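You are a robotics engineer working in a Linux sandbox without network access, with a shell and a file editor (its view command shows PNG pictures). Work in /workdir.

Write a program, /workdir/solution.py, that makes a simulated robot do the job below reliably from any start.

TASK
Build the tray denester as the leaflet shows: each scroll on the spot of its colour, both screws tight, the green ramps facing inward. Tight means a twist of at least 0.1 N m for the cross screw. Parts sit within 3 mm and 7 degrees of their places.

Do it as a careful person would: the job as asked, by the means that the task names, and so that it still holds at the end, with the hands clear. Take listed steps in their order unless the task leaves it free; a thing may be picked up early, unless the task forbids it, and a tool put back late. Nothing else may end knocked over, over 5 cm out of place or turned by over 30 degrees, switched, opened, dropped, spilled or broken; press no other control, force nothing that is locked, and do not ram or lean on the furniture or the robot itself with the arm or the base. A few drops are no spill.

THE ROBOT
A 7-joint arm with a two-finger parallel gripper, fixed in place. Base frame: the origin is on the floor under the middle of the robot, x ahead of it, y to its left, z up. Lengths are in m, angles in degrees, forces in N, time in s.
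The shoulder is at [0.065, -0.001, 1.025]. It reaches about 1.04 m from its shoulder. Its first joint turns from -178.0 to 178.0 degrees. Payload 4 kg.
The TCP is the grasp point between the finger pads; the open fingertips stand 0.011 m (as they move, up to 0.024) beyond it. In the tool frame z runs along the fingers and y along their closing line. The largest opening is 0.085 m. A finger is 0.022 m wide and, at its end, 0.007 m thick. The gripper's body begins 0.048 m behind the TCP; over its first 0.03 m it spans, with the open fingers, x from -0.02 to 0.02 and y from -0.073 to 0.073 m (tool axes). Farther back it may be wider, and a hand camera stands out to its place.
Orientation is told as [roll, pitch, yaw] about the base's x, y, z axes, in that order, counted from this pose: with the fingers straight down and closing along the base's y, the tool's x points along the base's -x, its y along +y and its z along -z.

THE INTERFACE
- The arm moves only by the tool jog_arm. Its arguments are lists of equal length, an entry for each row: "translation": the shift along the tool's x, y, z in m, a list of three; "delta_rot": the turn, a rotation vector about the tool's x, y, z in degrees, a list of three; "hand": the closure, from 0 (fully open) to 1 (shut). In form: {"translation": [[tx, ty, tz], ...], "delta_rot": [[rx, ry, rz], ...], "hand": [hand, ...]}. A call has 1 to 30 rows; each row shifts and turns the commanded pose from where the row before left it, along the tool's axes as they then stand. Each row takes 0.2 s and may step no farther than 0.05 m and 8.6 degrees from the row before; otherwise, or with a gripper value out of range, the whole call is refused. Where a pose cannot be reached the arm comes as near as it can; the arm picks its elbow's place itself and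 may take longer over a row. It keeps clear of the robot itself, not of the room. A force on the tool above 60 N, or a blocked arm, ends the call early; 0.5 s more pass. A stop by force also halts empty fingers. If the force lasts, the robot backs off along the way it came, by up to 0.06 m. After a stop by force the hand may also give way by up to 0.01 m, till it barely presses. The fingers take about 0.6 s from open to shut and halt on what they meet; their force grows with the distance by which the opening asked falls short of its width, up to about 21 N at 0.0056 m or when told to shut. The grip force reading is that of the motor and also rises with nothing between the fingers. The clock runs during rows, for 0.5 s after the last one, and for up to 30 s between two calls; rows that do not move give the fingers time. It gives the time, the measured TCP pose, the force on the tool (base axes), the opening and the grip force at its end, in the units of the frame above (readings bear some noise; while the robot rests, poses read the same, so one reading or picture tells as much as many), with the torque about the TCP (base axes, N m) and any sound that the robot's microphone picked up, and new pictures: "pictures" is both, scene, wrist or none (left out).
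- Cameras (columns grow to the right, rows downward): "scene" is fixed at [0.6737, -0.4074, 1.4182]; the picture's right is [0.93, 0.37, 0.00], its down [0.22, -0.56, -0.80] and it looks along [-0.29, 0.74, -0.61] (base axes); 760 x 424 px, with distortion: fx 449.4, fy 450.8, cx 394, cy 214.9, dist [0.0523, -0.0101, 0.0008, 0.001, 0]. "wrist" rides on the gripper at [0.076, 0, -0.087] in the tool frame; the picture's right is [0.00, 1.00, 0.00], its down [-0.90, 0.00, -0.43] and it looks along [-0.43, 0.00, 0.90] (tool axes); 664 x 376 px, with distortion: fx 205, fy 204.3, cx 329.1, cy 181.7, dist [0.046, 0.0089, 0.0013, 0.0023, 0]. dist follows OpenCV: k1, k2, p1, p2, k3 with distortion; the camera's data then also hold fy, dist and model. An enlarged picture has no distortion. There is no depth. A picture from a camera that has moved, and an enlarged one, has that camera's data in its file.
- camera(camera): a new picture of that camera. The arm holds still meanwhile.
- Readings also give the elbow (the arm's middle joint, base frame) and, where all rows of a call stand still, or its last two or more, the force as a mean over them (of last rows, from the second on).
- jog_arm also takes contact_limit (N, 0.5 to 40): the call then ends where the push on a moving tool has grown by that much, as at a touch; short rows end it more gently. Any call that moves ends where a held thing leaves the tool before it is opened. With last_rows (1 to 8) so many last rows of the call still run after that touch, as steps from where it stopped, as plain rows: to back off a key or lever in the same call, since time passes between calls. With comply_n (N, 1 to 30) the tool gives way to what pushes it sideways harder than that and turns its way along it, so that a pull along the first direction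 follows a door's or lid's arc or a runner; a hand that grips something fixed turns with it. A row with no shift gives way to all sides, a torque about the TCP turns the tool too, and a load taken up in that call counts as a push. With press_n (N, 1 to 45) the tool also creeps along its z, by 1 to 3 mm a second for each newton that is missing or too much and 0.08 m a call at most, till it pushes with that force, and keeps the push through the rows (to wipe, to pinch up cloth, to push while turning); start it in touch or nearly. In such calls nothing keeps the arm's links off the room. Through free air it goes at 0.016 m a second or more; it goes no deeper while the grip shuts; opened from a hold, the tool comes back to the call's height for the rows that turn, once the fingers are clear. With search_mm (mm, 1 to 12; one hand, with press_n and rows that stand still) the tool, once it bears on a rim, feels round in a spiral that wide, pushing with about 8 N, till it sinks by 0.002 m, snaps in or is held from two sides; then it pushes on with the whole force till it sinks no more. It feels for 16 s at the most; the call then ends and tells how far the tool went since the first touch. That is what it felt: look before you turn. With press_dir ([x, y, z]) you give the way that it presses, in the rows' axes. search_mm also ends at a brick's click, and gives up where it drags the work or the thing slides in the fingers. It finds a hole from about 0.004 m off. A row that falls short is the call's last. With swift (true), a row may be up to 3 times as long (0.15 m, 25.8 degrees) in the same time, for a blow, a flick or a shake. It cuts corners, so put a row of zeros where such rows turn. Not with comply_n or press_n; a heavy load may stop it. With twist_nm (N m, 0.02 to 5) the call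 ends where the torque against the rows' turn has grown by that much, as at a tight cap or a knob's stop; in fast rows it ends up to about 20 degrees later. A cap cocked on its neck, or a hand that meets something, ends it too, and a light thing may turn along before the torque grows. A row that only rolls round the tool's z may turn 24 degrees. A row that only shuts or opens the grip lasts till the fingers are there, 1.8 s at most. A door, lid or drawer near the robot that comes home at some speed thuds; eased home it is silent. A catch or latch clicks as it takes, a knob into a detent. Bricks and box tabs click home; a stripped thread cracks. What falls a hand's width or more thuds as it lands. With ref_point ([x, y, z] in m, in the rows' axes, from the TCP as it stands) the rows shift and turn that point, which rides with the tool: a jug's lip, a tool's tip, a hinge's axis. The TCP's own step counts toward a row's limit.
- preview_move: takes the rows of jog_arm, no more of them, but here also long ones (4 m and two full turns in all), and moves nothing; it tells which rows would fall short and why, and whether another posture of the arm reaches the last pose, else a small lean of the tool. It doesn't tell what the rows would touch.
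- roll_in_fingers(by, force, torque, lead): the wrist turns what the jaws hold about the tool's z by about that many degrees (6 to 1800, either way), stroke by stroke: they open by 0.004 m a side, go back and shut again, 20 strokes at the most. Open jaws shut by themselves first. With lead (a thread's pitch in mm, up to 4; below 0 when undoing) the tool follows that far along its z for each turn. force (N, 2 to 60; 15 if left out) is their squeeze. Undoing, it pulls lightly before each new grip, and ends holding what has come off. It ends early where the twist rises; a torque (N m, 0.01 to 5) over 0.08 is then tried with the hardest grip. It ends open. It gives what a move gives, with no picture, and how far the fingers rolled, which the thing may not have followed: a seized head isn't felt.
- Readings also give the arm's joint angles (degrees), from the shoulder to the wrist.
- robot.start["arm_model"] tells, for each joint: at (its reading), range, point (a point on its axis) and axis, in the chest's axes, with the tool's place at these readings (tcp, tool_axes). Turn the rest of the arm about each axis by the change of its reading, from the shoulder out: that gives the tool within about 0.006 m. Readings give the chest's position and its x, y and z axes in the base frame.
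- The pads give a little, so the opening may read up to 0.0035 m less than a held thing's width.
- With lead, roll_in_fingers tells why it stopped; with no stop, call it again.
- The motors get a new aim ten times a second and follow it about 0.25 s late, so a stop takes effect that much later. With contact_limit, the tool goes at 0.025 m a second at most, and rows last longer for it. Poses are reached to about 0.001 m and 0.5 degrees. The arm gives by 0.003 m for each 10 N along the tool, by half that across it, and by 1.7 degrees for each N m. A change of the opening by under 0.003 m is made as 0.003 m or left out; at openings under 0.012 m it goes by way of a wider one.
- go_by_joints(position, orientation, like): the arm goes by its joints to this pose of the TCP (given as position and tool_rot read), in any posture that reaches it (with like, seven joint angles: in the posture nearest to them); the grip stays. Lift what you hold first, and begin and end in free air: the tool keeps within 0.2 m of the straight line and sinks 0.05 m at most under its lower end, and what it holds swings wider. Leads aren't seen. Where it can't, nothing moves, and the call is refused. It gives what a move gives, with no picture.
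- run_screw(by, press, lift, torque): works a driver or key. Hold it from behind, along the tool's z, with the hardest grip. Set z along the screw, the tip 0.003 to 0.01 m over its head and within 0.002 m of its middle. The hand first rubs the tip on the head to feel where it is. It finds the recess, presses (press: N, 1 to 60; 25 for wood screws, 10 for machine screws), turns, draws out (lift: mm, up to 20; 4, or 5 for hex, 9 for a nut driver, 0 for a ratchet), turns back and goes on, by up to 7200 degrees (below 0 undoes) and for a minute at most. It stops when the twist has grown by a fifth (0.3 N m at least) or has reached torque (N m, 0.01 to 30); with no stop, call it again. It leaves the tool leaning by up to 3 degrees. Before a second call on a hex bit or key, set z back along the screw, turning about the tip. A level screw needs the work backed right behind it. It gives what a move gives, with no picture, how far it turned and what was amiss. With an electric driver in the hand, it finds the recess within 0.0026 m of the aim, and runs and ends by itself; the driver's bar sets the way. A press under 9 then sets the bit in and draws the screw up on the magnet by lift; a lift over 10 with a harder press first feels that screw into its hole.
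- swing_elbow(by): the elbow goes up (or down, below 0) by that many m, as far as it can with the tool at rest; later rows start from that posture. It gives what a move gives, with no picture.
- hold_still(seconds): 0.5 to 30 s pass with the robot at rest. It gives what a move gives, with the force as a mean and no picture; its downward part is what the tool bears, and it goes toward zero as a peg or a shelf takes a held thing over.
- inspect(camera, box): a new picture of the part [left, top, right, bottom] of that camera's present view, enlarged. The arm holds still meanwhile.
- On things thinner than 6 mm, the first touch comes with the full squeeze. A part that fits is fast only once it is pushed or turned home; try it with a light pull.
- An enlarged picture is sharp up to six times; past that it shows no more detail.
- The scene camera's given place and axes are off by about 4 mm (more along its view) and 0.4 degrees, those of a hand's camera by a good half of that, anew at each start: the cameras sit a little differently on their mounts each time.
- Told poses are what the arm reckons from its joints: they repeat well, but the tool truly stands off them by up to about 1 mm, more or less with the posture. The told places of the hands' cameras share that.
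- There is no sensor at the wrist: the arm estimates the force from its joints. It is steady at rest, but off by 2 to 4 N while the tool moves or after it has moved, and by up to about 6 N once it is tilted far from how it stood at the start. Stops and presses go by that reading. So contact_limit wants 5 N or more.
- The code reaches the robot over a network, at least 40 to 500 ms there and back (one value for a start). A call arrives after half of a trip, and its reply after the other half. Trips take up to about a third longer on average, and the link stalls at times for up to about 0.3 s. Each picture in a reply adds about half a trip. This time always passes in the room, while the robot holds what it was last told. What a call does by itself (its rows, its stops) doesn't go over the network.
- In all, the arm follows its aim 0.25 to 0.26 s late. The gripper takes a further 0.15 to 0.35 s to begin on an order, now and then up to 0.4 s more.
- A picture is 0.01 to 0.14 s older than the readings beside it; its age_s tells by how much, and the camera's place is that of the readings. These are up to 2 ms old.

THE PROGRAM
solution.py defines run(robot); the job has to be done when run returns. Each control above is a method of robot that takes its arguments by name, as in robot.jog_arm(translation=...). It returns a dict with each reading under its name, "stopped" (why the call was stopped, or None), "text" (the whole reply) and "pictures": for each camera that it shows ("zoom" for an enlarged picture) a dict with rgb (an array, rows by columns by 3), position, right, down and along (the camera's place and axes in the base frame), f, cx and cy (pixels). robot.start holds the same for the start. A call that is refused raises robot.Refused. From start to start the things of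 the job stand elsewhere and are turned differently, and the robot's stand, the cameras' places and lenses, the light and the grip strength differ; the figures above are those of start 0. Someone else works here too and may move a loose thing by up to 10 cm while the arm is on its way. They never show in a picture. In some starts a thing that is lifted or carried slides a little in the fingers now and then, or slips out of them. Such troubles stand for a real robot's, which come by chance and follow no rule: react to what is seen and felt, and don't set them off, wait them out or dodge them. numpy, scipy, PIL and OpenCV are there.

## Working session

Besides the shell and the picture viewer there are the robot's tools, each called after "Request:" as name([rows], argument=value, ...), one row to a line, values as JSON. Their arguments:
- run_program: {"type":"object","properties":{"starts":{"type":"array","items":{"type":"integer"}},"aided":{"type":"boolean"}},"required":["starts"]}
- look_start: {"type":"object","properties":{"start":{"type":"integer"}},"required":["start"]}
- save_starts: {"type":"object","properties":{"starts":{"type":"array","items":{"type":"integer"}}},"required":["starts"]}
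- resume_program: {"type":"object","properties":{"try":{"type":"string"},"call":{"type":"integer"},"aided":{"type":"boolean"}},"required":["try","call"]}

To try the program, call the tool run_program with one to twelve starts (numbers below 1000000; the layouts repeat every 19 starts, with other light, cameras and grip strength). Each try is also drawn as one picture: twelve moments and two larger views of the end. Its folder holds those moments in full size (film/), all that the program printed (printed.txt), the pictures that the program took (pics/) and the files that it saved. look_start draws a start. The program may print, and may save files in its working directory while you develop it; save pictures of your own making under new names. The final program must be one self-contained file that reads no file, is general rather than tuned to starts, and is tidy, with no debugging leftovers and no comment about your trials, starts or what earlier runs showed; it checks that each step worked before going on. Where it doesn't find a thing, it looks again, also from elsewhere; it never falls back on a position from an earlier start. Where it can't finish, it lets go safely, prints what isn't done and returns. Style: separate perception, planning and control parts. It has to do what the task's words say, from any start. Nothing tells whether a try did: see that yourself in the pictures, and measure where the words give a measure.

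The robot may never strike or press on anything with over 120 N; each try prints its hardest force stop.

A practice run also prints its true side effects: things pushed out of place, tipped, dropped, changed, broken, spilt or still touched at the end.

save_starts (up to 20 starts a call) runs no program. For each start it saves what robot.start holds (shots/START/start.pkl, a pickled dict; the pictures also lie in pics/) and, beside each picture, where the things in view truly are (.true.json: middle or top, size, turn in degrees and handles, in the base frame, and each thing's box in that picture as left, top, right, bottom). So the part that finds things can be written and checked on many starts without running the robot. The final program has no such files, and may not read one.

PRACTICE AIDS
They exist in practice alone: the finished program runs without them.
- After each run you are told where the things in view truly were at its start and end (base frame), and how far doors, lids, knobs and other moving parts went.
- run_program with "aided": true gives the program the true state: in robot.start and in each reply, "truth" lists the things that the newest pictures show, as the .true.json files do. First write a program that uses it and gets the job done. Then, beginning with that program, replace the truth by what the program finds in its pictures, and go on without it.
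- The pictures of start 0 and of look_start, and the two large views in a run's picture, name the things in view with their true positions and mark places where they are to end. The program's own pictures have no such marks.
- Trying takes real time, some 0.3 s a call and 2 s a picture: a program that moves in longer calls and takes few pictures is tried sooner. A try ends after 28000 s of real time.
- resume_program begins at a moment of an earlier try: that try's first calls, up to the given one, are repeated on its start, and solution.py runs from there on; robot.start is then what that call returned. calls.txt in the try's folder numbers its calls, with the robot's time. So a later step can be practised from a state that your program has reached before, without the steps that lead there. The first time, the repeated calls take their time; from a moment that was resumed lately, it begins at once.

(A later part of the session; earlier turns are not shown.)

```bash
cd /workdir; cat src/c_perception.py
```

```text
# ======================================================================================
# Perception
# ======================================================================================

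# Hue (from, to), saturation (from, to), brightness (from, to).
COLOURS = {
    "blue": (200, 250, 0.40, 1.0, 0.10, 1.0),
    "yellow": (34, 66, 0.60, 1.0, 0.20, 1.0),
    "green": (95, 165, 0.40, 1.0, 0.10, 1.0),
    "red": (340, 372, 0.50, 1.0, 0.15, 1.0),
    "tan": (15, 70, 0.17, 0.60, 0.15, 1.0),
    "dark": (0, 360, 0.0, 0.50, 0.0, 0.27),
}


def sight_lines(edges, eye):
    return edges[:, None, :3] + (eye - edges[:, None, :3]) * np.geomspace(0.003, 0.9, 70)[:, None]


class View:
    """A picture with its camera's pose: the told one, or that of `mount` on the hand at `tool`."""

    def __init__(self, picture, tool=None, mount=None, opening=0.0):
        if tool is None:
            axes = np.column_stack([picture[name] for name in ("right", "down", "along")])
            self.camera = rigid(Rotation.from_matrix(axes).as_matrix(), 1000 * np.array(picture["position"]))
        else:
            self.camera = tool @ mount
        self.rgb = np.asarray(picture["rgb"], np.float32) / 255
        self.focal = np.array([picture["f"], picture.get("fy", picture["f"])])
        self.middle = np.array([picture["cx"], picture["cy"]])
        self.lens = picture.get("dist")
        self.size = np.array(self.rgb.shape[1::-1])
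        self.tool, self.opening = tool, opening
        self.screens = []  # shapes, with their poses, that may hide what is looked for
        self.fields, self.masks = {}, {}

    def pixels(self, points):
        """Where points, given in the camera's frame, show."""
        depth = np.maximum(points[..., 2], 1e-3)
        a, b = np.clip(points[..., 0] / depth, -5, 5), np.clip(points[..., 1] / depth, -5, 5)
        if self.lens is not None:
            k1, k2, p1, p2, k3 = self.lens
            r = a * a + b * b
            gain = np.maximum(1 + r * (k1 + r * (k2 + r * k3)), 0.7)
            a, b = (a * gain + 2 * p1 * a * b + p2 * (r + 2 * a * a),
                    b * gain + 2 * p2 * a * b + p1 * (r + 2 * b * b))
        return np.stack([a, b], -1) * self.focal + self.middle

    def project(self, points):
        return self.pixels(carry(inverse(self.camera), points))

    def inside(self, pixels, margin=0):
        return ((pixels >= margin) & (pixels <= self.size - 1 - margin)).all(-1)

    @cached_property
    def lab(self):
        lab = cv2.cvtColor(self.rgb, cv2.COLOR_RGB2Lab) * np.float32([1, 1.5, 1.5])
        return cv2.GaussianBlur(lab, (0, 0), 1.0)

    @cached_property
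    def slopes(self):
        return [cv2.Sobel(self.lab, -1, *order, scale=0.25) for order in ((1, 0), (0, 1))]

    @cached_property
    def grain(self):
        """The contrast from which on an edge counts."""
        return max(1.5, 2.5 * float(np.median(length(self.slopes[0], axis=2))))

    @cached_property
    def hsv(self):
        """Hue, saturation and brightness, with the colour cast taken out."""
        rgb = cv2.GaussianBlur(self.rgb, (0, 0), 0.7)
        top, bottom = rgb.max(2), rgb.min(2)
        grey = rgb[(bottom > 0.7 * top) & (top > 0.2) & (top < 0.9)]
        if len(grey) > 1000:
            rgb = rgb / np.median(grey / grey.mean(1, keepdims=True), axis=0)
        return np.moveaxis(cv2.cvtColor(np.clip(rgb, 0, 1), cv2.COLOR_RGB2HSV), -1, 0)

    def mask(self, colour):
        if colour not in self.masks:
            hue, saturation, value = self.hsv
            h0, h1, s0, s1, v0, v1 = COLOURS[colour]
            self.masks[colour] = np.float32(((hue - h0) % 360 <= h1 - h0) & (saturation >= s0) & (saturation <= s1)
                                            & (value >= v0) & (value <= v1))
        return self.masks[colour]

    def visible_edges(self, shape, relative):
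        """The edges that show of a shape whose pose in the camera's frame is `relative`."""
        eye = inverse(relative)[:3, 3]
        edges = shape.edges(eye)
        edges = edges[self.inside(self.pixels(carry(relative, edges[:, :3])), 4)]
        rays = sight_lines(edges, eye)
        hidden = shape.contains(rays).any(1)
        rays = carry(self.camera @ relative, rays)
        for screen, pose in self.screens:
            hidden |= screen.contains(carry(inverse(pose), rays)).any(1)
        if self.tool is not None:
            hidden |= (finger_gap(carry(inverse(self.tool), rays), self.opening) < 0).any(1)
        return edges[~hidden]

    def traces(self, edges, relative):
        """The pixels of edges and the directions across them."""
        here = self.pixels(carry(relative, edges[:, :3]))
        along = unit(self.pixels(carry(relative, edges[:, :3] + 0.1 * edges[:, 3:])) - here)
        return here, along[..., ::-1] * [1, -1]

    def nearest_edges(self, here, across, reach):
        """How far across from each pixel the picture has an edge, and whether it has one."""
        steps = np.arange(-np.ceil(reach) - 1.5, np.ceil(reach) + 1.6, 0.5)
        along = across[:, ::-1] * [1, -1]
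        spots = (here[:, None, None] + across[:, None, None] * steps[:, None, None]
                 + along[:, None, None] * np.array([-1.5, 0, 1.5])[:, None])
        profile = np.stack([map_coordinates(self.lab[..., k], [spots[..., 1], spots[..., 0]], order=1,
                                            mode="nearest").mean(2) for k in range(3)], -1)
        contrast = length(profile[:, 4:] - profile[:, :-4], axis=2)
        before, peak, after, steps = contrast[:, :-2], contrast[:, 1:-1], contrast[:, 2:], steps[3:-3]
        merit = np.sqrt(peak) * np.exp(-(steps / reach) ** 2)
        merit *= (peak >= before) & (peak > after) & (peak > self.grain)
        best = np.arange(len(here)), merit.argmax(1)
        fine = 0.25 * (before - after) / np.minimum(before + after - 2 * peak, -1e-6)
        return (steps + fine)[best], merit[best] > 0

    def scale(self, relative, edges):
        """Pixels to a mm at these edges."""
        return self.focal[0] / np.maximum(carry(relative, edges[:, :3])[:, 2], 20)

    def support(self, shape, pose, slack=0.45):
        """The share of a shape's edges that the picture bears out."""
        relative = inverse(self.camera) @ pose
        edges = self.visible_edges(shape, relative)
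        if len(edges) < 12:
            return 0.0
        tolerance = np.maximum(1.0, slack * self.scale(relative, edges))
        here, across = self.traces(edges, relative)
        offset, found = self.nearest_edges(here, across, tolerance.mean() + 0.5)
        slope_x, slope_y = (cv2.remap(s, np.float32(here + across * offset[:, None])[None], None, cv2.INTER_LINEAR)[0]
                            for s in self.slopes)
        crosswise = length(slope_x * across[:, :1] + slope_y * across[:, 1:], axis=1)
        lengthwise = length(slope_x * across[:, 1:] - slope_y * across[:, :1], axis=1)
        return float(np.mean(found & (abs(offset) < tolerance) & (crosswise > 1.7 * lengthwise)))

    def grain_field(self, blur, point):
        """The doubled direction across the picture's edges, blurred by so many mm at a point."""
        sigma = max(0.7, round(2 * blur * self.scale(inverse(self.camera), point[None])[0]) / 2)
        if sigma not in self.fields:
            gx, gy = self.slopes
            xx, yy, xy = (gx * gx).sum(2), (gy * gy).sum(2), (gx * gy).sum(2)
            weight = 1 / (xx + yy + (2 * self.grain) ** 2)
            self.fields[sigma] = cv2.GaussianBlur(np.dstack([(xx - yy) * weight, 2 * xy * weight]), (0, 0), sigma)
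        return self.fields[sigma]

    def agreement(self, edges, trials, field):
        """How well edges, at each of many poses, run with a field of the picture's edges."""
        scores = []
        for batch in np.array_split(trials, 1 + len(trials) // 2000):
            here, across = self.traces(edges[::1 + len(edges) // 160], inverse(self.camera) @ batch)
            found = cv2.remap(field, np.float32(here), None, cv2.INTER_LINEAR)
            nx, ny = across[..., 0], across[..., 1]
            scores.append((found[..., 0] * (nx * nx - ny * ny) + found[..., 1] * 2 * nx * ny).mean(1))
        return np.concatenate(scores)

    def rank(self, shape, pose, trials, blur):
        """The poses among `trials`, all near `pose`, by how well their edges meet the picture's."""
        edges = self.visible_edges(shape, inverse(self.camera) @ pose)
        if len(edges) < 12:
            return trials
        field = self.grain_field(blur, carry(pose, edges[:, :3]).mean(0))
        return trials[np.argsort(-self.agreement(edges, trials, field))]

    def sample(self, image, points):
        return cv2.remap(image, np.float32(self.project(points)), None, cv2.INTER_LINEAR)


def adjust(views, shape, relatives, spread, reaches):
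    """Fits values so that a shape's edges meet those of the views.

    `relatives(values)` gives the shape's pose in each camera's frame, `spread` how far each value
    may be from zero, and `reaches` how far (mm) edges are looked for in each round.
    """
    spread = np.maximum(spread, 1e-4)
    values = np.zeros(len(spread))
    for reach in reaches:
        matches = []
        for view, relative in zip(views, relatives(values)):
            edges = view.visible_edges(shape, relative)
            if len(edges) < 12:
                return values
            scale = view.scale(relative, edges)
            here, across = view.traces(edges, relative)
            offset, found = view.nearest_edges(here, across, max(1.5, reach * np.median(scale)))
            matches.append((edges[found, :3], (here + across * offset[:, None])[found],
                            (across / scale[:, None])[found]))

        def misfit(trial):
            return np.concatenate([((view.pixels(carry(relative, points)) - target) * across).sum(1)
                                   for view, relative, (points, target, across)
                                   in zip(views, relatives(trial), matches)])

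        error = misfit(values)
        slope = np.column_stack([(misfit(values + 0.01 * step) - error) / 0.01 for step in np.eye(len(values))])
        change = np.zeros(len(values))
        for _ in range(6):
            weight = 1 / (1 + ((error + slope @ change) / (0.3 * reach)) ** 2) / 0.5 ** 2
            change = -np.linalg.solve(slope.T * weight @ slope + np.diag(spread ** -2),
                                      slope.T * weight @ error + values / spread ** 2)
        values += change
    return values


def fit(view, shape, guess, spread, search=(), frame=None):
    """The pose near `guess` at which a shape meets the picture, and the support for it.

    `spread` and `search` are shifts and turns along the axes of `frame` (the shape's own if left
    out): how freely the fit may move, and the values that are tried first.
    """
    frame = guess if frame is None else frame
    own = inverse(frame) @ guess
    starts = [frame]
    if len(search):
        step = max(1.0, min(np.diff(np.unique(search[0])), default=1.0))
        ranked = view.rank(shape, guess, frame @ twist(list(product(*search))) @ own, 0.5 * step)
        probe, starts = shape.outline[::1 + len(shape.outline) // 12], []
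        for trial in ranked[:300]:
            if len(starts) < 3 and all(length(carry(trial, probe) - carry(start @ own, probe), axis=1).max() > 2.5 * step
                                       for start in starts):
                starts.append(trial @ inverse(own))
    results = []
    for start in starts:
        seen = inverse(view.camera) @ start
        values = adjust([view], shape, lambda v: [seen @ twist(v) @ own], spread, (2.0, 1.2, 0.8, 0.6))
        pose = start @ twist(values) @ own
        results.append((pose, view.support(shape, pose)))
    return max(results, key=lambda result: result[1])


def spot(view, pattern, around, radius, yaws, cell=3.0):
    """The likeliest places of a colour pattern on the level of the pose `around`, with scores.

    A pattern lists (colour, height, patches); a patch is (x, y, half length, half width, weight).
    """
    extent = max(np.hypot(abs(x) + a, abs(y) + b) for *_, patches in pattern for x, y, a, b, _ in patches)
    near = np.arange(-np.ceil(extent / cell), np.ceil(extent / cell) + 1) * cell
    wide = np.arange(-np.ceil((radius + extent) / cell), np.ceil((radius + extent) / cell) + 1) * cell
    ground = np.stack(np.meshgrid(wide, wide, [0.0]), -1)[:, :, 0] + around[:3, 3]
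    layers = [view.sample(view.mask(colour), ground + height * UP) for colour, height, _ in pattern]
    grid = np.stack(np.meshgrid(near, near, [0.0]), -1)[:, :, 0]
    best, best_yaw = np.zeros(ground.shape[:2]), np.zeros(ground.shape[:2])
    for yaw in yaws:
        local, score = carry(at(yaw=-yaw), grid), 1.0
        for layer, (_, _, patches) in zip(layers, pattern):
            kernel = 0.0
            for x, y, a, b, weight in patches:
                cover = np.clip((np.array([a, b]) - abs(local[..., :2] - (x, y))) / cell + 0.5, 0, 1).prod(-1)
                kernel = kernel + weight * cover / cover.sum()
            response = cv2.filter2D(layer, -1, np.float32(kernel), borderType=cv2.BORDER_CONSTANT)
            score = score * np.maximum(response, 0.02) ** (1 / len(pattern))
        best_yaw[score > best] = yaw
        best = np.maximum(best, score)
    best[length(ground - around[:3, 3], axis=2) > radius] = 0
    found = []
    while len(found) < 3 and best.max() > 0.2:
        k = np.unravel_index(best.argmax(), best.shape)
        found.append((at(*ground[k], best_yaw[k]), best[k]))
        best[length(ground - ground[k], axis=2) < 0.6 * extent] = 0
    return found


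def sight(view, holder, pattern, around, radius):
    """The spot at which a holder shows in a picture of the hand's camera, or None."""
    yaws = range(0, 360, 4) if holder.pose is None else yaw_of(holder.pose) + np.array(span(72, 4))
    search = span(12, 2), span(12, 2), [0], [0], [0], span(6, 1.5)
    best, needed = None, 0.55
    for (level, _), way in product(spot(view, pattern, around, radius, yaws), holder.ways):
        level = level @ at(yaw=way)
        pose, support = fit(view, holder.shape, level @ holder.lie, (6, 6, 0.01, 0.01, 0.01, 4), search, level)
        if support > needed and view.inside(view.project(carry(pose, holder.shape.outline))).mean() > 0.6:
            best, needed = pose @ inverse(holder.lie), support
    return best


def has_colour(view, kind, pose):
    """Whether a part that is thought to be at `pose` shows in its own colour there."""
    if not kind.colour:
        return True
    pixels = view.project(carry(pose, kind.shape.outline))
    pixels = np.int32(pixels[view.inside(pixels)])
    wide = cv2.dilate(view.mask(kind.colour), np.ones((7, 7)))
    return len(pixels) > 0 and wide[pixels[:, 1], pixels[:, 0]].mean() > 0.4


def capped(field):
    """A field of edges in which all clear edges count the same."""
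    return field / np.maximum(length(field, axis=2, keepdims=True), 0.5)


def core_of(shape):
    """Some points well inside a shape."""
    offsets = some(shape.surface, 40) - shape.middle
    return shape.middle + np.sign(offsets) * np.maximum(abs(offsets) - 4, 0)


def sweep(view, colour, grid, levels, blur):
    """What a view shows at each point of a stack of grids: edges in eight directions, and a colour."""
    field = capped(view.grain_field(blur, grid.mean((0, 1)) + 30 * UP))
    layers = np.dstack([field, view.mask(colour) - 0.5 if colour else 0 * field[..., 0]])
    stack = np.array([view.sample(100 * layers, grid + level * UP) for level in levels])
    weights = [(np.cos(angle), np.sin(angle), 0) for angle in np.arange(8) * np.pi / 4] + [(0, 0, 2)]
    return [np.int16(stack @ np.float32(weight)) for weight in weights]


def hunt(views, kind, point, radius, relief):
    """Poses in which a part may lie within `radius` of a point, the likeliest first."""
    astray, shape, cell = kind.astray, kind.astray.likenesses[0], kind.astray.cell
    margin = length(shape.outline - shape.middle, axis=1).max() + 2 * cell
    wide, high = int(2 * radius / cell), int(52 / cell)
    steps = np.arange(wide + 2 * margin / cell + 1) * cell - radius - margin
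    grid = np.stack(np.meshgrid(steps + point[0], steps + point[1], [BENCH_HEIGHT - 2 * cell]), -1)[:, :, 0]
    levels = np.arange(high + margin / cell + 1) * 2 * cell
    stacks = [sweep(view, kind.colour, grid, levels, 0.6 * cell) for view in views]
    ground, core = relief.height(grid) - grid[..., 2], core_of(shape)

    def cells(pose, points):
        return np.round((carry(pose, points[:, :3]) + (margin, margin, 0)) / (cell, cell, 2 * cell)).astype(int)

    found = []
    for attitude in astray.attitudes:
        pose, score = shape.resting(attitude), np.zeros((high, wide, wide), np.int16)
        for view, stack in zip(views, stacks):
            relative = inverse(view.camera) @ at(*point[:2], BENCH_HEIGHT + 20) @ pose
            eye = inverse(relative)[:3, 3]
            edges = some(shape.edges(eye), 150)
            edges = some(edges[~shape.contains(sight_lines(edges, eye)[:, ::2]).any(1)], 50)
            across = view.traces(edges, relative)[1]
            probes = list(zip(np.round(np.arctan2(across[:, 1], across[:, 0]) * 8 / np.pi).astype(int) % 8,
                              cells(pose, edges)))
            if astray.tinted:
                probes += [(8, place) for place in cells(pose, some(np.vstack(astray.tinted), 20))]
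            for layer, (x, y, z) in probes:
                score += stack[layer][z:z + high, y:y + wide, x:x + wide]
        lowest = np.max([ground[y:y + wide, x:x + wide] - levels[z + 1] for x, y, z in cells(pose, core)], axis=0)
        score[levels[:high, None, None] < lowest] = 0
        for _ in range(3):
            z, y, x = np.unravel_index(score.argmax(), score.shape)
            found.append((score[z, y, x], at(*grid[y, x] + (margin, margin, levels[z])) @ pose))
            near = int(20 / cell)
            score[:, max(y - near, 0):y + near, max(x - near, 0):x + near] = 0
    poses = np.array([pose for _, pose in sorted(found, key=lambda item: -item[0])])
    features = np.c_[(poses[:, :3, :3] * astray.extent).reshape(-1, 9), carry(poses, shape.middle[None])[:, 0]]
    return list(poses[thinned(features, 5 * cell)])


def merits(views, kind, shape, trials, blur):
    """How well views bear out a part at each of some poses that are near the first; 1 is the most."""
    total, counts = 0.0, []
    for view in views:
        relative = inverse(view.camera) @ trials[0]
        edges = view.visible_edges(shape, relative)
        if len(edges) >= 20:
            score = view.agreement(edges, trials, capped(view.grain_field(blur, trials[0, :3, 3])))
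            if kind.astray.tinted:
                inside = carry(trials, some(np.vstack(kind.astray.tinted), 40)[:, :3])
                score = 0.7 * score + 0.3 * (2 * view.sample(view.mask(kind.colour), inside).mean(1) - 1)
            total = total + len(edges) * score
            counts.append(len(edges))
    if len(counts) < 2:
        return np.zeros(len(trials))
    return total / max(sum(counts), 0.35 * len(views) * len(shape.edges(np.array([300.0, 0, 300]))))


def polish(views, kind, pose):
    """The pose near this one that views bear out best for a part, and its merit."""
    astray, dice, results = kind.astray, np.random.default_rng(0), []
    levers = np.sqrt(np.sum(np.square(astray.extent)) - np.square(astray.extent))
    spread = astray.cell * np.r_[1, 1, 1, np.degrees(1 / np.maximum(levers, 4))]
    for shape in astray.likenesses:
        for share in (1.5, 1, 1, 0.6, 0.6, 0.4, 0.3):
            changes = np.vstack([np.zeros(6), dice.normal(size=(250, 6)) * spread * share])
            trials = pose @ at(*shape.middle) @ twist(changes) @ at(*-shape.middle)
            scores = merits(views, kind, shape, trials, astray.cell * (0.6 if share > 0.5 else 0.3))
            pose = trials[scores.argmax()]
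        results.append(scores.max())
    return pose, np.mean(results)


def recognise(views, kind, point, radius, relief, niches):
    """The merits and poses in which a part may lie near a point, the best first.

    It can't reach into the relief, unless it is at one of the poses in `niches`.
    """
    for view in views:
        view.screens = [(relief, np.eye(4))]
    found = []
    for niche in niches:
        if length((niche[:3, 3] - point)[:2]) < radius:
            pose, merit = polish(views, kind, niche)
            if length(pose[:2, 3] - niche[:2, 3]) < 4:
                found.append((merit + 0.03, pose))
    for guess in hunt(views, kind, point, radius, relief)[:40]:
        pose, merit = polish(views, kind, guess)
        if relief.headroom(carry(pose, core_of(kind.whole))) > -3:
            found.append((merit, pose))
    return sorted(found, key=lambda item: -item[0])


def calibrate(views, guess, mount):
    """The base's pose and the camera's pose on the hand, from views of the bare base."""
    search = span(9, 1.5), span(9, 1.5), span(9, 3), [0], [0], span(4, 1)
    probe = BASE.outline[::25]
    fits = [fit(view, BASE, guess, (5, 5, 5, 0.5, 0.5, 3), search) for view in views]
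    if min(support for _, support in fits) < 0.45:
        raise Trouble("the base doesn't show clearly")
    spread = np.array([4, 4, 5, 0.4, 0.4, 0.4, 20, 20, 20, 0.01, 0.01, 10])

    def misfit(values):
        on_hand, base = mount @ twist(values[:6]), guess @ twist(values[6:])
        return np.r_[np.ravel([carry(view.tool @ on_hand @ inverse(view.camera) @ pose, probe) - carry(base, probe)
                               for view, (pose, _) in zip(views, fits)]), values / spread]

    values = least_squares(misfit, np.zeros(12)).x
    return refine(views, guess @ twist(values[6:]), mount @ twist(values[:6]), 5.0)


def refine(views, base, mount, height_play):
    """The same, from values that are nearly right; the base's height moves by about `height_play`.

    In each view the hand may stand a little off its told place.
    """
    def relatives(values):
        return [inverse(view.tool @ at(*off) @ mount @ twist(values[:6])) @ base @ twist(values[6:12])
                for view, off in zip(views, values[12:].reshape(-1, 3))]

    spread = (2, 2, 5, 0.5, 0.5, 0.5, 2, 2, height_play, 0.001, 0.001, 1) + (0.5, 0.5, 0.5) * len(views)
    values = adjust(views, BASE, relatives, spread, (1.5, 1.0, 0.7, 0.6))
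    return base @ twist(values[6:12]), mount @ twist(values[:6])


class Eyes:
    """Takes the pictures."""

    def __init__(self, arm):
        self.arm, self.wide = arm, View(arm.reading["pictures"]["wrist"])
        self.mount = inverse(arm.pose) @ self.wide.camera

    def scene(self):
        return View(self.arm.picture("scene"))

    def wrist(self, shape=None, pose=None, margin=8):
        """A view from the hand, enlarged to show a shape at a pose if these are given."""
        frame = None
        if shape is not None:
            points = carry(inverse(self.arm.pose @ self.mount) @ pose, shape.outline)
            size = self.wide.size
            pixels = np.clip(self.wide.pixels(points), 0, size)
            needed = np.ptp(pixels, axis=0) + 2 * margin * self.wide.focal / max(points[:, 2].mean(), 50)
            half = size / 2 * max((needed / size).max(), 1 / 6)
            if half[0] < 0.45 * size[0]:
                middle = np.clip((pixels.min(0) + pixels.max(0)) / 2, half, size - half)
                frame = np.r_[middle - half, middle + half].tolist()
        return View(self.arm.picture("wrist", frame), self.arm.pose, self.mount, self.arm.opening)
```

```bash
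cd /workdir; cat src/d_planning.py src/e_control.py
```

```text
# ======================================================================================
# Planning
# ======================================================================================

SHOULDER = np.array([60.0, 0.0, 1025.0])
WRIST = 309.0          # from the TCP back to the wrist's middle
REACH = 728.0          # from the shoulder to the wrist's middle
EASY_REACH = 716.0
CLEAR_HEIGHT = BENCH_HEIGHT + 214
HOVER = 70.0
APPROACH_GAP = 13.0    # how much wider than a part the fingers come down


def wrist_of(tool):
    return tool[:3, 3] - WRIST * tool[:3, 2] - SHOULDER


def stretch(tool):
    x, y, z = wrist_of(tool)
    return np.hypot(np.hypot(x, y) - 5, z)


def bearing(vector):
    return np.degrees(np.arctan2(vector[1], vector[0]))


def lean_and_heading(tool):
    """A hand's orientation as a turn about the upright, followed by a lean about a level axis."""
    lean = unit(np.cross(-UP, tool[:3, 2])) * angle_between(-UP, tool[:3, 2])
    return lean, yaw_of(inverse(turn(*lean)) @ tool @ DOWN)


def roll_of(tool):
    """About where the last joint stands."""
    return wrapped(180 - bearing(wrist_of(tool)) + lean_and_heading(tool)[1])


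def within_reach(tool):
    """The pose, drawn toward the robot as far as it has to be."""
    x, y, z = wrist_of(tool)
    excess = np.hypot(x, y) - 5 - np.sqrt(max(REACH ** 2 - z ** 2, 0))
    return at(*-max(excess, 0) * unit(np.array([x, y]))) @ tool


def route(start, goal, step):
    """Poses on the straight way to a goal, turning the way round that the last joint can go."""
    (lean_0, heading_0), (lean_1, _) = lean_and_heading(start), lean_and_heading(goal)
    sweep = roll_of(goal) - roll_of(start) + wrapped(bearing(wrist_of(goal)) - bearing(wrist_of(start)))
    shift = goal[:3, 3] - start[:3, 3]
    count = int(max(length(shift) / step, np.hypot(length(lean_1 - lean_0), sweep) / 7.5)) + 1
    return [at(*start[:3, 3] + share * shift) @ turn(*lean_0 + share * (lean_1 - lean_0))
            @ at(yaw=heading_0 + share * sweep) @ DOWN for share in np.arange(1, count + 1) / count]


def arch(start, goal, height):
    """Poses on the way up, across at a height of the TCP and down again."""
    corners = [start] + [raised(pose, max(height - pose[2, 3], 0)) for pose in (start, goal)] + [goal]
    poses = []
    for a, b in zip(corners, corners[1:]):
        if not np.allclose(a, b):
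            poses += [within_reach(pose) for pose in route(a, b, 30) + [b]]
    return poses + [goal]


def carrying_height(start, goal, load, obstacles):
    """The height of the TCP that just takes a load, given by points in the tool's frame, over what is in its way."""
    offsets = np.vstack([load @ pose[:3, :3].T for pose in route(start, goal, 100) + [start]])
    way, aside = (goal - start)[:2, 3], obstacles[:, :2] - start[:2, 3]
    aside = aside - np.clip(aside @ way / (way @ way + 1e-6), 0, 1)[:, None] * way
    near = length(aside, axis=1) < max(length(offsets[:, :2], axis=1).max(), 35) + 20
    return obstacles[near, 2].max(initial=BENCH_HEIGHT + 85) + 20 + max(-offsets[:, 2].min(), FINGERTIP)


def look_pose(point, distance=330.0):
    """A pose from which the hand's camera has a point well in view, leaning only if it is far."""
    outward = at(*point, bearing(point - SHOULDER) + 180) @ DOWN
    for lean in range(0, 41, 5):
        tool = outward @ turn(y=lean) @ at(-25, 0, 87 - distance)
        if stretch(tool) < EASY_REACH:
            break
    return within_reach(tool)


def burden(tool, rise, opening, obstacles):
    """How awkward it is for the hand to come down by `rise` to a pose."""
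    far, roll = max(stretch(tool), stretch(raised(tool, rise))), abs(roll_of(tool))
    near = obstacles[length(obstacles - tool[:3, 3], axis=1) < 220]
    gap = min(hand_gap(carry(inverse(raised(tool, height)), near), opening).min(initial=99)
              for height in (0, 15, 30, 50, 70))
    return (max(far - EASY_REACH, 0) + 1000 * (far > REACH) + 0.03 * roll + 0.5 * max(roll - 125, 0)
            + 1000 * (roll > 165) + 4 * max(5 - gap, 0))


def plan_seat(kind, seat, grip, obstacles):
    """The easiest of the poses in which a part that is held with `grip` fits its seat, and its burden."""
    options = [seat @ at(yaw=spin) for spin in kind.spins]
    return min(((option, burden(option @ grip, kind.depth + 15, kind.width + 9, obstacles)) for option in options),
               key=lambda option: option[1])


def plan_grip(kind, pose, seat, obstacles):
    """The grip that is easiest both for taking a part and for seating it."""
    options = sorted(((cost + burden(pose @ grip, HOVER, kind.width + APPROACH_GAP, obstacles), grip)
                      for grip, cost in kind.grips), key=lambda option: option[0])
    best, least = None, 1000
    for cost, grip in options:
        if cost < least:
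            cost += plan_seat(kind, seat, grip, obstacles)[1]
            if cost < least:
                best, least = grip, cost
    if best is None:
        raise Trouble(f"the {kind.name} is out of reach")
    return best


def plan_driver_grip(spot_pose, obstacles):
    """A grip across the lying driver's handle, with the hand's camera over its butt."""
    opening, options = DRIVER_WIDTH + APPROACH_GAP, []
    for roll, pitch in product(span(21, 3), span(24, 6)):
        hand = at(z=16.2) @ DOWN @ turn(x=roll) @ turn(y=pitch)
        tips = [(11 * i, (opening / 2 + 7) * j, 23.3) for i, j in CORNERS]
        pad = max(10, (2.5 - carry(hand, np.array(tips))[:, 2].min()) / -hand[2, 2])
        grip = hand @ at(z=-pad)
        cost = 0.3 * np.hypot(roll, pitch) + (pad - 10) + 1000 * (pad > 19)
        options.append((cost + burden(spot_pose @ grip, 40, opening, obstacles), grip))
    cost, grip = min(options, key=lambda option: option[0])
    if cost >= 1000:
        raise Trouble("the driver is out of reach")
    return grip


def slant_of(held):
    """By how much the held driver points aside from the fingers, away from the hand's camera."""
    return np.degrees(np.arctan2(held[0, 2], -held[2, 2]))


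def pivot_poses(base, held, slant):
    """The hand's poses that swing the driver between the pads to a slant, its tip against a slot's wall.

    The first two lead down into the base's opening and the last one leads off the wall.
    """
    pivot = carry(held, np.array([[0, 0, DRIVER_GRIP]]))[0]
    side, arm_length = np.sign(slant_of(held) - slant), DRIVER_GRIP - 7

    def pose(angle, back=0.0):
        tip_way = turn(y=-angle / 3)[:3, :3] @ -UP
        point = np.array([side * (SLOT_WALL - 3 - back), 0, 8]) - arm_length * tip_way
        return base @ at(*point) @ DOWN @ turn(y=2 * angle / 3) @ at(*-pivot)

    angles = np.linspace(slant_of(held), slant, 3 + int(abs(slant_of(held) - slant) / 4))
    return [raised(pose(angles[0], 20), 55), pose(angles[0], 20)] + [pose(a) for a in angles] + [pose(slant, 12)]


def driving_frame(point, yaw, tip):
    """A frame at a point whose z leads up to the wrist: upright, or leaning just enough to reach."""
    outward = unit((point - SHOULDER) * [1, 1, 0])
    for lean in np.arange(0, 6, 0.5):
        frame = at(*point) @ turn(*lean * np.cross(outward, UP)) @ at(yaw=yaw)
        if stretch(driving_pose(frame, tip, 14)) < REACH - 3:
            break
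    return frame


def driving_pose(frame, tip, height, yaw=0.0):
    """The hand's pose with both its wrist and the driver's tip on the z axis of a frame."""
    aligned = turn(*np.degrees(np.cross(unit(tip + WRIST * UP), UP)))
    return frame @ at(z=height, yaw=yaw) @ DOWN @ aligned @ at(*-tip)


# ======================================================================================
# Control
# ======================================================================================

class Arm:
    """Moves the arm and the fingers. Rows count from the commanded pose, which `aim` keeps track of."""

    def __init__(self, robot):
        self.robot, self.reading = robot, robot.start
        self.aim = self.pose
        self.closure = 0.0

    @property
    def pose(self):
        axes = Rotation.from_euler("xyz", self.reading["tool_rot"], degrees=True).as_matrix()
        return rigid(axes, 1000 * np.array(self.reading["position"])) @ DOWN

    @property
    def opening(self):
        return 1000 * self.reading["gripper_width"]

    @property
    def roll(self):
        return self.reading["joint angles"][6]

    def call(self, name, aim, loaded=False, **arguments):
        """Runs a control that should leave the tool at `aim`; tells why it stopped, if it did.

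        Unless the arm gives under a load, what it misses by is put down to the commanded pose.
        """
        try:
            self.reading = getattr(self.robot, name)(**arguments)
        except self.robot.Refused as refusal:
            raise Trouble(f"the robot refused a move: {refusal}") from None
        off = untwist(inverse(aim) @ self.pose)
        astray = (abs(off) > (1.5, 1.5, 3, 0.7, 0.7, 0.7)).any()
        self.aim = aim @ twist(off * (1 if self.reading["stopped"] else 0 if loaded else 1 if astray else 0.2))
        return self.reading["stopped"]

    def picture(self, camera, frame=None):
        if frame is None:
            return self.robot.camera(camera=camera)["pictures"][camera]
        return self.robot.inspect(camera=camera, box=frame)["pictures"]["zoom"]

    def follow(self, poses, **options):
        """Goes through poses, a row for each; tells why it stopped, if it did."""
        rows = np.array([untwist(inverse(a) @ b) for a, b in zip([self.aim] + poses, poses)])
        for batch in np.array_split(np.arange(len(rows)), -(-len(rows) // 30)):
            stopped = self.call("jog_arm", poses[batch[-1]], translation=(rows[batch, :3] / 1000).tolist(),
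                                delta_rot=rows[batch, 3:].tolist(), hand=[self.closure] * len(batch), **options)
            if stopped:
                return stopped
        return None

    def move(self, goal, step=20.0):
        """A straight move through free air."""
        stopped = self.follow(route(self.aim, goal, step))
        if stopped:
            raise Trouble(f"a move was cut short: {stopped}")

    def settle(self, goal, step=20.0):
        """A straight move that has to end at its goal, and that notes how far the arm sags there."""
        for _ in range(3):
            self.move(goal, step)
            self.aim[2, 3] = self.pose[2, 3]
            if length(self.pose[:2, 3] - goal[:2, 3]) < 1.2 and abs(self.pose[2, 3] - goal[2, 3]) < 3:
                return
        if length(self.pose[:3, 3] - goal[:3, 3]) > 3:
            raise Trouble("the arm doesn't get there")

    def rise(self, height, step=6.0):
        self.move(within_reach(raised(self.aim, height)), step)

    def feel(self, goal, limit):
        """A slow move straight down that ends at a touch; tells how far above its goal the hand stays."""
        stopped = self.follow(route(self.aim, goal, 3.0), loaded=True, contact_limit=limit)
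        short = self.pose[2, 3] - goal[2, 3]
        self.aim = raised(goal, short if stopped else 0)
        return short

    def travel(self, goal, height=CLEAR_HEIGHT):
        """Goes up to a height, across and down to a pose."""
        if abs(self.roll) > 145:
            self.follow([self.aim @ at(yaw=np.sign(self.roll) * angle) for angle in (15, 30, 45)])
        stopped = self.follow(arch(self.aim, goal, height))
        if stopped:
            raise Trouble(f"a move was cut short: {stopped}")
        self.lift_elbow()

    def lift_elbow(self):
        if abs(self.reading["joint angles"][2]) > 35:
            self.call("swing_elbow", self.aim, by=0.4)

    def open_to(self, width):
        self.closure = float(np.clip(1 - width / 85, 0, 1))
        self.follow([self.aim])

    def twist_felt(self):
        """The twist (N m) with which the work resists a clockwise turn."""
        readings = []
        for _ in range(4):
            self.call("hold_still", self.aim, loaded=True, seconds=0.5)
            readings.append(self.reading["wrist_torque"][2])
        return np.mean(readings)

    def holds(self, width):
        return abs(self.opening - width) < 3
```

```bash
cd /workdir; cat src/f_job.py; cat dev/wrap.py; cat dev/x_drops.py; cat dev/drops.py
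```

```text
# ======================================================================================
# The job
# ======================================================================================

NUDGES = [(0, 0), (0, 0), (1.3, 0), (-1.3, 0), (0, 1.3), (0, -1.3)]

STROKE = 130.0  # the driver turns from this far to one side of the wrist's middle to the other
TIGHT = 0.3     # N m, with room for the arm's rough reading


class Job:
    def __init__(self, robot):
        self.arm = Arm(robot)
        self.eyes = Eyes(self.arm)
        self.parts = parts_list()
        self.driver = Thing("driver", DRIVER, DRIVER_PATTERN, DRIVER_LYING, (0, 180))
        self.base = None
        self.tight = []

    # ---- Finding things

    def find_base(self):
        """Finds the base and, from three sides of it, how the hand's camera sits."""
        arm, eyes = self.arm, self.eyes
        for place in self.base_places():
            arm.travel(look_pose(place))
            for guess, _ in spot(eyes.wrist(), BASE_PATTERN, at(*place), 250, range(0, 180, 3))[:1]:
                if guess[:3, 1] @ (guess[:3, 3] - SHOULDER) < 0:
                    guess = guess @ at(yaw=180)
                guess, views = raised(guess, PLATE_HEIGHT), []
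                for yaw, height in ((0, 85), (0, 200), (-90, 140), (180, 200), (180, 85)):
                    arm.move(within_reach(guess @ at(z=height, yaw=yaw) @ DOWN @ at(x=-35)), 30)
                    views.append(eyes.wrist(BASE, guess, 12))
                try:
                    base, mount = calibrate(views, guess, eyes.mount)
                except Trouble:
                    continue
                self.base, eyes.mount = refine(views, raised(base, self.feel_post(base)), mount, 0.01)
                return
        raise Trouble("the base wasn't found")

    def base_places(self):
        middle = at(*SHOULDER[:2], BENCH_HEIGHT)
        for guess, _ in spot(self.eyes.scene(), BASE_PATTERN, middle, 900, range(0, 180, 4), 5):
            yield guess[:3, 3]
        for yaw in (45, 0, 90, -45):
            yield (middle @ at(yaw=yaw) @ at(x=550))[:3, 3]

    def feel_post(self, base):
        """How much higher than thought the base is, by a touch on its near post."""
        touch = base @ at(*POST + FINGERTIP * UP, 180) @ DOWN
        self.arm.open_to(0)
        self.arm.move(raised(touch, 30))
        self.arm.settle(raised(touch, 14))
        height = self.arm.feel(raised(touch, -14), 6) - 14
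        self.arm.rise(30)
        if height < -12:
            raise Trouble("the base's post wasn't felt")
        return height

    def pattern_of(self, thing):
        """A thing's colours; those of a board include what still stands on it."""
        return thing.pattern + [(part.kind.colour, part.rest[2, 3] + 25, [(*part.rest[:2, 3], 12, 12, 1)])
                                for part in self.parts
                                if part.holder is thing and thing.shape is BOARD and part.kind.colour and not part.taken]

    def likely_places(self, thing):
        """Where it was last seen, where the scene camera suggests, and then all along the bench."""
        bench = raised(self.base, -PLATE_HEIGHT)
        if thing.pose is not None:
            yield thing.pose[:3, 3]
        for guess, score in spot(self.eyes.scene(), self.pattern_of(thing), bench, 600, range(0, 360, 6), 4):
            if score > 0.4:
                yield guess[:3, 3]
        for y, x in product((30, -110, 170), (330, -330)):
            yield (bench @ at(x, y))[:3, 3]

    def locate(self, thing):
        """Looks where a loose thing lies now."""
        for place in self.likely_places(thing):
            for _ in range(3):
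                self.arm.travel(look_pose(place))
                found = sight(self.eyes.wrist(), thing, self.pattern_of(thing), at(*place), 220)
                if found is None:
                    break
                thing.pose, off, place = found, length(found[:3, 3] - place), found[:3, 3]
                if off < 70:
                    return
        raise Trouble(f"the {thing.name} wasn't found")

    def pose_of(self, part):
        return self.base @ part.seat if part.placed else part.holder.pose @ part.rest

    def obstacles(self, but=None):
        """Points on everything that the hand should keep clear of."""
        known = [part for part in self.parts if part is not but
                 and (part.placed or not part.taken and part.holder.pose is not None)]
        boards = {part.holder for part in self.parts if part.holder.shape is BOARD and part.holder.pose is not None}
        return np.vstack([carry(self.base, BASE.outline)] + [carry(board.pose, BOARD.outline) for board in boards]
                         + [carry(self.pose_of(part), part.kind.shape.outline[::2]) for part in known])

    def look_at(self, kind, guess, play):
        """The pose of a part that should be near `guess`, or None if it isn't there."""
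        view = self.eyes.wrist(kind.shape, guess, 12)
        turns = span(4, 2) if play[5] > 1 else [0]
        pose, support = fit(view, kind.shape, guess, play, (span(7, 1), span(7, 1), [0], [0], [0], turns))
        return pose if support > 0.5 and has_colour(view, kind, pose) else None

    def look_at_held(self, part, held):
        """The pose of a held part in the tool's frame, and how far its seat shows from where it should be."""
        tool, shape = self.arm.pose, part.kind.whole or part.kind.shape
        view, pads = self.eyes.wrist(shape, tool @ held, 18), tool @ at(z=14)
        pose, support = fit(view, shape, tool @ held, (1.5, 0.7, 0.7, 0.01, 0.01, 0.7), frame=pads)
        if support < 0.8:
            search = span(3, 1.5), [0], span(15, 1.5), [0], span(21, 1.5), [0]
            other, other_support = fit(view, shape, tool @ held, (1, 0.7, 2, 0.7, 3, 0.7), search, pads)
            if other_support > support + 0.15:
                pose, support = other, other_support
        if support < 0.4:
            pose = tool @ held
        view.screens = [(shape, pose)]
        if part.kind is SCREWS:
            landmark, expected = BAR, self.base @ at(*part.seat[:2, 3], POST[2])
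        else:
            landmark, expected = BASE, self.base
            view.screens += [(other.kind.shape, self.pose_of(other)) for other in self.parts if other.placed]
        seen, support = fit(view, landmark, expected, (1, 1, 0.01, 0.01, 0.01, 0.01))
        return inverse(tool) @ pose, (seen[:3, 3] - expected[:3, 3]) * (support > 0.5)

    # ---- Handling parts

    def grasp(self, tool, width, name):
        """Comes down on a thing from above it, takes it and lifts it off."""
        arm = self.arm
        arm.settle(raised(tool, 36))
        if arm.feel(tool, 10) > 3:
            arm.rise(40)
            raise Trouble(f"the fingers met something on their way to the {name}")
        arm.open_to(0)
        if not arm.holds(width):
            arm.open_to(width + APPROACH_GAP)
            arm.rise(40)
            raise Trouble(f"the fingers didn't close on the {name}")
        gripping = arm.pose
        arm.rise(32)
        return gripping

    def pick(self, part):
        """Takes a part from its holder; gives its pose in the tool's frame."""
        arm, kind = self.arm, part.kind
        arm.open_to(kind.width + APPROACH_GAP)
        self.locate(part.holder)
        grip = plan_grip(kind, self.pose_of(part), self.base @ part.seat, self.obstacles(part))
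        arm.travel(raised(self.pose_of(part) @ grip, HOVER))
        pose = self.look_at(kind, self.pose_of(part), kind.play)
        if pose is None:
            raise Trouble(f"the {kind.name} isn't where it was")
        return inverse(self.grasp(pose @ grip, kind.width, kind.name)) @ pose

    def insert(self, part, held):
        """Carries a held part to the base and lowers it into its seat."""
        arm, kind = self.arm, part.kind
        seat, _ = plan_seat(kind, self.base @ part.seat, inverse(held), self.obstacles(part))
        above = raised(seat @ inverse(held), kind.depth + 15)
        load = carry(held, (kind.whole or kind.shape).outline)
        arm.travel(above, carrying_height(arm.aim, above, load, self.obstacles(part)))
        for nudge in NUDGES:
            if not arm.holds(kind.width):
                raise Trouble(f"the {kind.name} has left the fingers")
            held, off = self.look_at_held(part, held)
            goal = at(*off[:2] + nudge) @ seat @ inverse(held)
            arm.settle(raised(goal, kind.depth + 4))
            if arm.feel(raised(goal, -3), 8) < 5:
                return
            arm.move(raised(goal, kind.depth + 15), 6)
        raise Trouble(f"the {kind.name} doesn't go into its seat")

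    def fit_part(self, part):
        arm, kind = self.arm, part.kind
        for tries_left in (2, 1, 0):
            try:
                held = self.pick(part)
                break
            except Trouble as trouble:
                print(trouble)
                if not tries_left:
                    raise
        part.taken = True
        self.insert(part, held)
        if kind is SCREWS:
            arm.call("roll_in_fingers", arm.aim, by=1620, lead=1)
        arm.open_to(kind.width + 9)
        arm.rise(55, 10)
        part.placed = True
        seat = self.base @ part.seat
        if self.look_at(kind, seat, np.maximum(kind.play, (0, 0, 2, 0, 0, 0))) is None:
            print(f"The {kind.name} doesn't show in its seat.")

    # ---- The driver

    def pick_driver(self):
        arm, driver = self.arm, self.driver
        arm.open_to(DRIVER_WIDTH + APPROACH_GAP)
        self.locate(driver)
        grip = plan_driver_grip(driver.pose, self.obstacles())
        arm.travel(within_reach(raised(driver.pose @ grip, HOVER)))
        view = self.eyes.wrist(DRIVER, driver.pose @ driver.lie)
        search = span(7, 1), span(7, 1), [0], [0], [0], span(4, 1)
        pose, support = fit(view, DRIVER, driver.pose @ driver.lie, (3, 3, 0.5, 0.01, 0.2, 3), search, driver.pose)
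        if support < 0.5:
            raise Trouble("the driver isn't where it was")
        driver.pose = pose @ inverse(driver.lie)
        return inverse(self.grasp(driver.pose @ grip, DRIVER_WIDTH, "driver")) @ pose

    def swing_driver(self, held, slant):
        """Swings the driver between the pads to a slant; gives its pose in the tool's frame."""
        arm = self.arm
        above, beside, *swing = pivot_poses(self.base, held, slant)
        if abs(slant_of(held)) > 30:
            arm.travel(above, CLEAR_HEIGHT + 16)
        else:
            arm.move(above)
        arm.settle(beside, 10)
        arm.move(swing[0], 5)
        arm.follow(swing[1:])
        arm.rise(62, 15)
        pivot = carry(held, np.array([[0, 0, DRIVER_GRIP]]))[0]
        return turned_about(pivot, (0, slant_of(held) - slant, 0), held)

    def look_at_tip(self, tip):
        """A view of the driver's tip over a bar, and the tip's place in the tool's frame."""
        guess = self.arm.pose @ at(*tip) @ DOWN
        view = self.eyes.wrist(BIT, guess, 22)
        search = span(14, 0.5), span(2, 0.5), [0], [0], [0], [0]
        pose, support = fit(view, BIT, guess, (2, 1, 0.01, 0.01, 0.01, 0.01), search)
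        return view, (inverse(self.arm.pose) @ pose)[:3, 3] if support > 0.6 else tip

    def gauge(self, screw, tip):
        """Touches the bar beside a screw; gives the tip in the tool's frame and the screw's foot on the bar."""
        arm, seat = self.arm, self.base @ screw.seat
        frame = driving_frame(carry(self.base, np.array([[18, screw.seat[1, 3], BAR_TOP]]))[0], yaw_of(self.base), tip)
        arm.move(driving_pose(frame, tip, 14))
        _, tip = self.look_at_tip(tip)
        arm.settle(driving_pose(frame, tip, 12))
        tip = tip + (arm.feel(driving_pose(frame, tip, -10), 6) - 10) * UP
        view, tip = self.look_at_tip(tip)
        head, support = fit(view, SCREW, raised(seat, 0.5), (1, 1, 0.01, 0.01, 0.01, 0.01),
                            (span(3, 0.5), span(3, 0.5), [0], [0], [0], [0]))
        arm.rise(14)
        return tip, np.r_[(head if support > 0.6 else seat)[:2, 3], frame[2, 3]]

    def drive(self, foot, tip):
        """One stroke of the driver; tells whether the screw is tight after it."""
        arm = self.arm
        frame = driving_frame(foot, bearing(foot - SHOULDER) - 180, tip)
        arm.settle(driving_pose(frame, tip, 12, STROKE))
        pressing = arm.feel(driving_pose(frame, tip, -4, STROKE), 6) - 9
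        arm.follow([driving_pose(frame, tip, pressing, STROKE)], loaded=True)
        stopped = arm.follow([driving_pose(frame, tip, pressing - (STROKE - yaw) / 360, yaw)
                              for yaw in np.linspace(STROKE, -STROKE, 31)[1:]], loaded=True, twist_nm=0.3)
        tight = False
        if stopped:
            yaw = yaw_of(inverse(frame) @ arm.pose @ DOWN)
            for more in (0, 6, 12, 18, 24, 30):
                arm.follow([driving_pose(frame, tip, pressing - 0.7, yaw - more)], loaded=True)
                felt = arm.twist_felt()
                print("felt", more, round(felt, 2), round(pressing + 5, 1))
                tight = more > 0 and felt > TIGHT
                if tight:
                    break
            arm.follow([driving_pose(frame, tip, pressing, yaw - more + 4)], loaded=True)
        arm.move(raised(arm.aim, 12 - pressing), 3)
        return tight

    def tighten(self, screw, tip):
        """Turns a screw till it is tight; gives the driver's tip in the tool's frame."""
        for _ in range(4):
            tip, foot = self.gauge(screw, tip)
            print("tip", tip.round(1))
            if any(self.drive(foot, tip) for _ in range(3)):
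                self.tight.append(screw)
                break
        return tip

    def tighten_screws(self):
        arm = self.arm
        lying = self.pick_driver()
        held = self.swing_driver(lying, 0)
        for screw in self.parts:
            if screw.kind is SCREWS:
                held[:3, 3] = self.tighten(screw, held[:3, 3])
        held = self.swing_driver(held, slant_of(lying))
        goal = self.driver.pose @ self.driver.lie @ inverse(held)
        arm.travel(raised(goal, 35), CLEAR_HEIGHT + 16)
        arm.feel(raised(goal, -4), 6)
        arm.open_to(DRIVER_WIDTH + APPROACH_GAP)
        arm.rise(60, 10)

    def build(self):
        self.arm.lift_elbow()
        self.find_base()
        for part in self.parts:
            if part is next(other for other in self.parts if other.kind is GUIDES):
                self.tighten_screws()
            self.fit_part(part)
        self.arm.travel(look_pose(self.base[:3, 3]))


def run(robot):
    job = Job(robot)
    try:
        job.build()
    except Trouble as trouble:
        print("Not finished:", trouble)


# ---------------- development wrapper (not part of the final program)
import pickle as _pk, time as _tm, traceback as _tb, sys as _sys
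_LOG = []; _N = [0]; _OUT = []
def _note(*a):
    _OUT.append(' '.join(str(x) for x in a))
_print = print
def print(*a):
    _note('>>', *a); _print(*a)
_fit = fit
_NAMES = {id(v): k for k, v in list(globals().items()) if isinstance(v, Shape)}
_NAMES.update({id(k.shape): c.upper() for c, k in SCROLLS.items()})
def fit(view, shape, guess, spread, search=(), frame=None):
    pose, support = _fit(view, shape, guess, spread, search, frame)
    fr = guess if frame is None else frame
    d = untwist(inverse(fr) @ pose @ inverse(guess) @ fr)
    _note('   fit', _sys._getframe(1).f_code.co_name, _NAMES.get(id(shape)), 'pic', _N[0] - 1, 'sup %.2f' % support, 'd', np.round(d, 1).tolist(), 'at', np.round(pose[:3, 3], 1).tolist())
    _LOG[-1]['fits'].append((_NAMES.get(id(shape)), pose, support, guess, view.camera, view.tool, view.opening))
    return pose, support
class _Robot:
    def __init__(s, r): s.r = r; s.start = r.start; s.Refused = r.Refused; s.k = 0; s.last = r.start
    def __getattr__(s, name):
        def call(**kw):
            r = getattr(s.r, name)(**kw); s.k += 1
            if name in ('camera', 'inspect'):
                pic = dict(list(r['pictures'].values())[0])
                pic['jpg'] = cv2.imencode('.jpg', pic.pop('rgb'), [cv2.IMWRITE_JPEG_QUALITY, 95])[1]
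                _LOG.append(dict(pic=pic, call=s.k, cam=kw['camera'], fits=[], truth=r.get('truth'), position=s.last['position'], tool_rot=s.last['tool_rot'], width=s.last['gripper_width'])); _N[0] += 1
            else:
                s.last = r
                f = _sys._getframe(2); st = []
                while f and len(st) < 3 and f.f_code.co_name != 'build': st.append(f.f_code.co_name); f = f.f_back
                _note(s.k, 't%.0f' % r['time'], name if name != 'jog_arm' else '', '<'.join(x for x in st if x != 'follow'), np.round(np.array(r['position']) * 1000, 1).tolist(), r['tool_rot'], 'w%.1f' % (r['gripper_width'] * 1000), 'F', r['force'], 'j3,7', r['joint angles'][2], r['joint angles'][6], ('STOP ' + r['stopped'][:110]) if r['stopped'] else '', ('SOUND ' + str(r['sound'])) if r.get('sound') else '', ('rolled %s' % r['fingers rolled']) if 'fingers rolled' in r else '')
                if name == "hold_still": _OUT[-1] = '   Tz %s' % r['wrist_torque'][2]
            return r
        return call
_run = run; _init = Job.__init__; _JOB = []
def _jinit(self, robot):
    _init(self, robot); _JOB.append(self)
    if 'RESUME' in globals(): RESUME(self)
Job.__init__ = _jinit
def run(robot):
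    t = _tm.time()
    try: _run(_Robot(robot))
    except Exception: print(_tb.format_exc())
    finally:
        j = _JOB[-1]
        if j.base is not None: _note('base', np.round(untwist(j.base), 3).tolist(), 'mount', np.round(untwist(j.eyes.mount), 3).tolist())
        _pk.dump(_LOG, open('log.pkl', 'wb')); open('log.txt', 'w').write('\n'.join(_OUT) + '\n')
        _print('real %.0f s, robot %.0f s, placed %d, pictures %d' % (_tm.time() - t, j.arm.reading['time'], sum(p.placed for p in j.parts), _N[0]))
_einit = Eyes.__init__
def _e(self, arm):
    if 'wrist' not in (arm.reading.get('pictures') or {}): arm.reading = dict(arm.reading, pictures={'wrist': arm.robot.r.camera(camera='wrist')['pictures']['wrist']})
    _einit(self, arm)
Eyes.__init__ = _e
def _build(self):
    arm, eyes = self.arm, self.eyes
    rng = np.random.default_rng(int(abs(arm.pose[0, 3]) * 10))
    arm.lift_elbow(); self.find_base()
    P = self.parts
    def drop(name, above, load, obstacles, width, holder_pose, kindname):
        path = arch(arm.aim, above, carrying_height(arm.aim, above, load, obstacles))
        k = int(rng.uniform(0.15, 0.85) * len(path))
        rows = np.array([untwist(inverse(a) @ b) for a, b in zip([arm.aim] + path, path)])[:min(k + 2, 30)]
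        op = 1 - (width + 13) / 85
        arm.call("jog_arm", path[len(rows) - 1], translation=(rows[:, :3] / 1000).tolist(), delta_rot=rows[:, 3:].tolist(), hand=[arm.closure if i < k else op for i in range(len(rows))])
        arm.closure = op; arm.follow([arm.aim])
        pt = np.r_[arm.pose[:2, 3], 775]
        _note('DROP', kindname, np.round(arm.pose[:3, 3]).tolist(), 'pic', _N[0])
        for pose in holder_pose:
            arm.travel(pose); eyes.wrist()
        _LOG[-1]['drop'] = (kindname, pt)
        for yaw in (-115, 0, 115):
            arm.travel(within_reach(at(*pt[:2], CLEAR_HEIGHT, bearing(pt - SHOULDER) + 180 + yaw) @ DOWN @ at(x=50)))
            eyes.wrist(Shape(marks=[circle(0, 0, 0, 95, 10)]), at(*pt), 0)
    for i in (0, 1, 2, 3, 4, 5, 6, 7, 8, 9, 10, 11, 12, 14, 'd'):
        try:
            if i == 'd':
                width = DRIVER_WIDTH
            else:
                part = P[i]; width = part.kind.width
            arm.open_to(width + 13)
            bp = look_pose(self.base[:3, 3]); arm.travel(bp); eyes.wrist()
            if i == 'd':
                self.locate(self.driver); hp = arm.aim.copy()
                held = self.pick_driver()
                above = pivot_poses(self.base, held, 0)[0]
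                drop('driver', above, carry(held, DRIVER.outline), self.obstacles(), width, [hp, bp], 'driver'); continue
            self.locate(part.holder); hp = arm.aim.copy(); kind = part.kind
            grip = plan_grip(kind, self.pose_of(part), self.base @ part.seat, self.obstacles(part))
            arm.travel(raised(self.pose_of(part) @ grip, HOVER))
            pose = self.look_at(kind, self.pose_of(part), kind.play)
            held = inverse(self.grasp(pose @ grip, kind.width, kind.name)) @ pose
            part.taken = True
            seat, _ = plan_seat(kind, self.base @ part.seat, inverse(held), self.obstacles(part))
            drop(kind.name, raised(seat @ inverse(held), kind.depth + 15), carry(held, (kind.whole or kind.shape).outline), self.obstacles(part), width, [hp, bp], kind.name)
        except Exception as e:
            print('skip', i, repr(e)); arm.open_to(60); arm.rise(60)
Job.build = _build
import sys; sys.path.insert(0,'/workdir/dev')
from ov import *
from _lib import *
def cases(run):
    L=load(run); txt=open(glob.glob(f'/workdir/runs/{run}*')[0]+'/log.txt').read().strip().split('\n')[-1]
    base=twist(eval(txt[5:txt.index(' mount')])); mount=twist(eval(txt[txt.index('mount')+6:]))
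    def V(e):
        p=dict(e['pic']); p['rgb']=cv2.imdecode(p['jpg'],1)
        tool=rigid(Rotation.from_euler('xyz',e['tool_rot'],degrees=True).as_matrix(),1000*np.array(e['position']))@DOWN
        return View(p,tool,mount,e['width']*1000)
    out=[]
    for i,e in enumerate(L):
        if 'drop' in e:
            def before(k):
                return next((V(x) for x in L[i-2::-1] if x['cam']=='wrist' and 'dist' in x['pic'] and length(np.array(x['position'])-L[k]['position'])<0.006),None)
            name,pt=e['drop']; T={}
            for x in L[i-1:i+4]:
                t=x['truth']; t=t['things'] if isinstance(t,dict) else t
                for y in t or []:
                    if name in y['name']: T[tuple(y['centre'])]=y
            out.append(dict(name=name,pt=pt,pairs=[(before(k),V(L[k])) for k in (i-1,i)],views=[V(x) for x in L[i+1:i+4]],truth=sorted(T.values(),key=lambda y:length(np.array(y['centre'][:2])*1000-pt[:2])),base=base))
    return out
if __name__=='__main__':
    C=cases(sys.argv[1]); sheet([overlay(S,c['views'][1],[],'%d %s'%(i,c['name'])) for i,c in enumerate(C)],4,size=(440,249))
    for i,c in enumerate(C): print(i,c['name'],c['pt'].round(),[(y['centre'],y['yaw'],y['tilt']) for y in c['truth'][:1]])
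```

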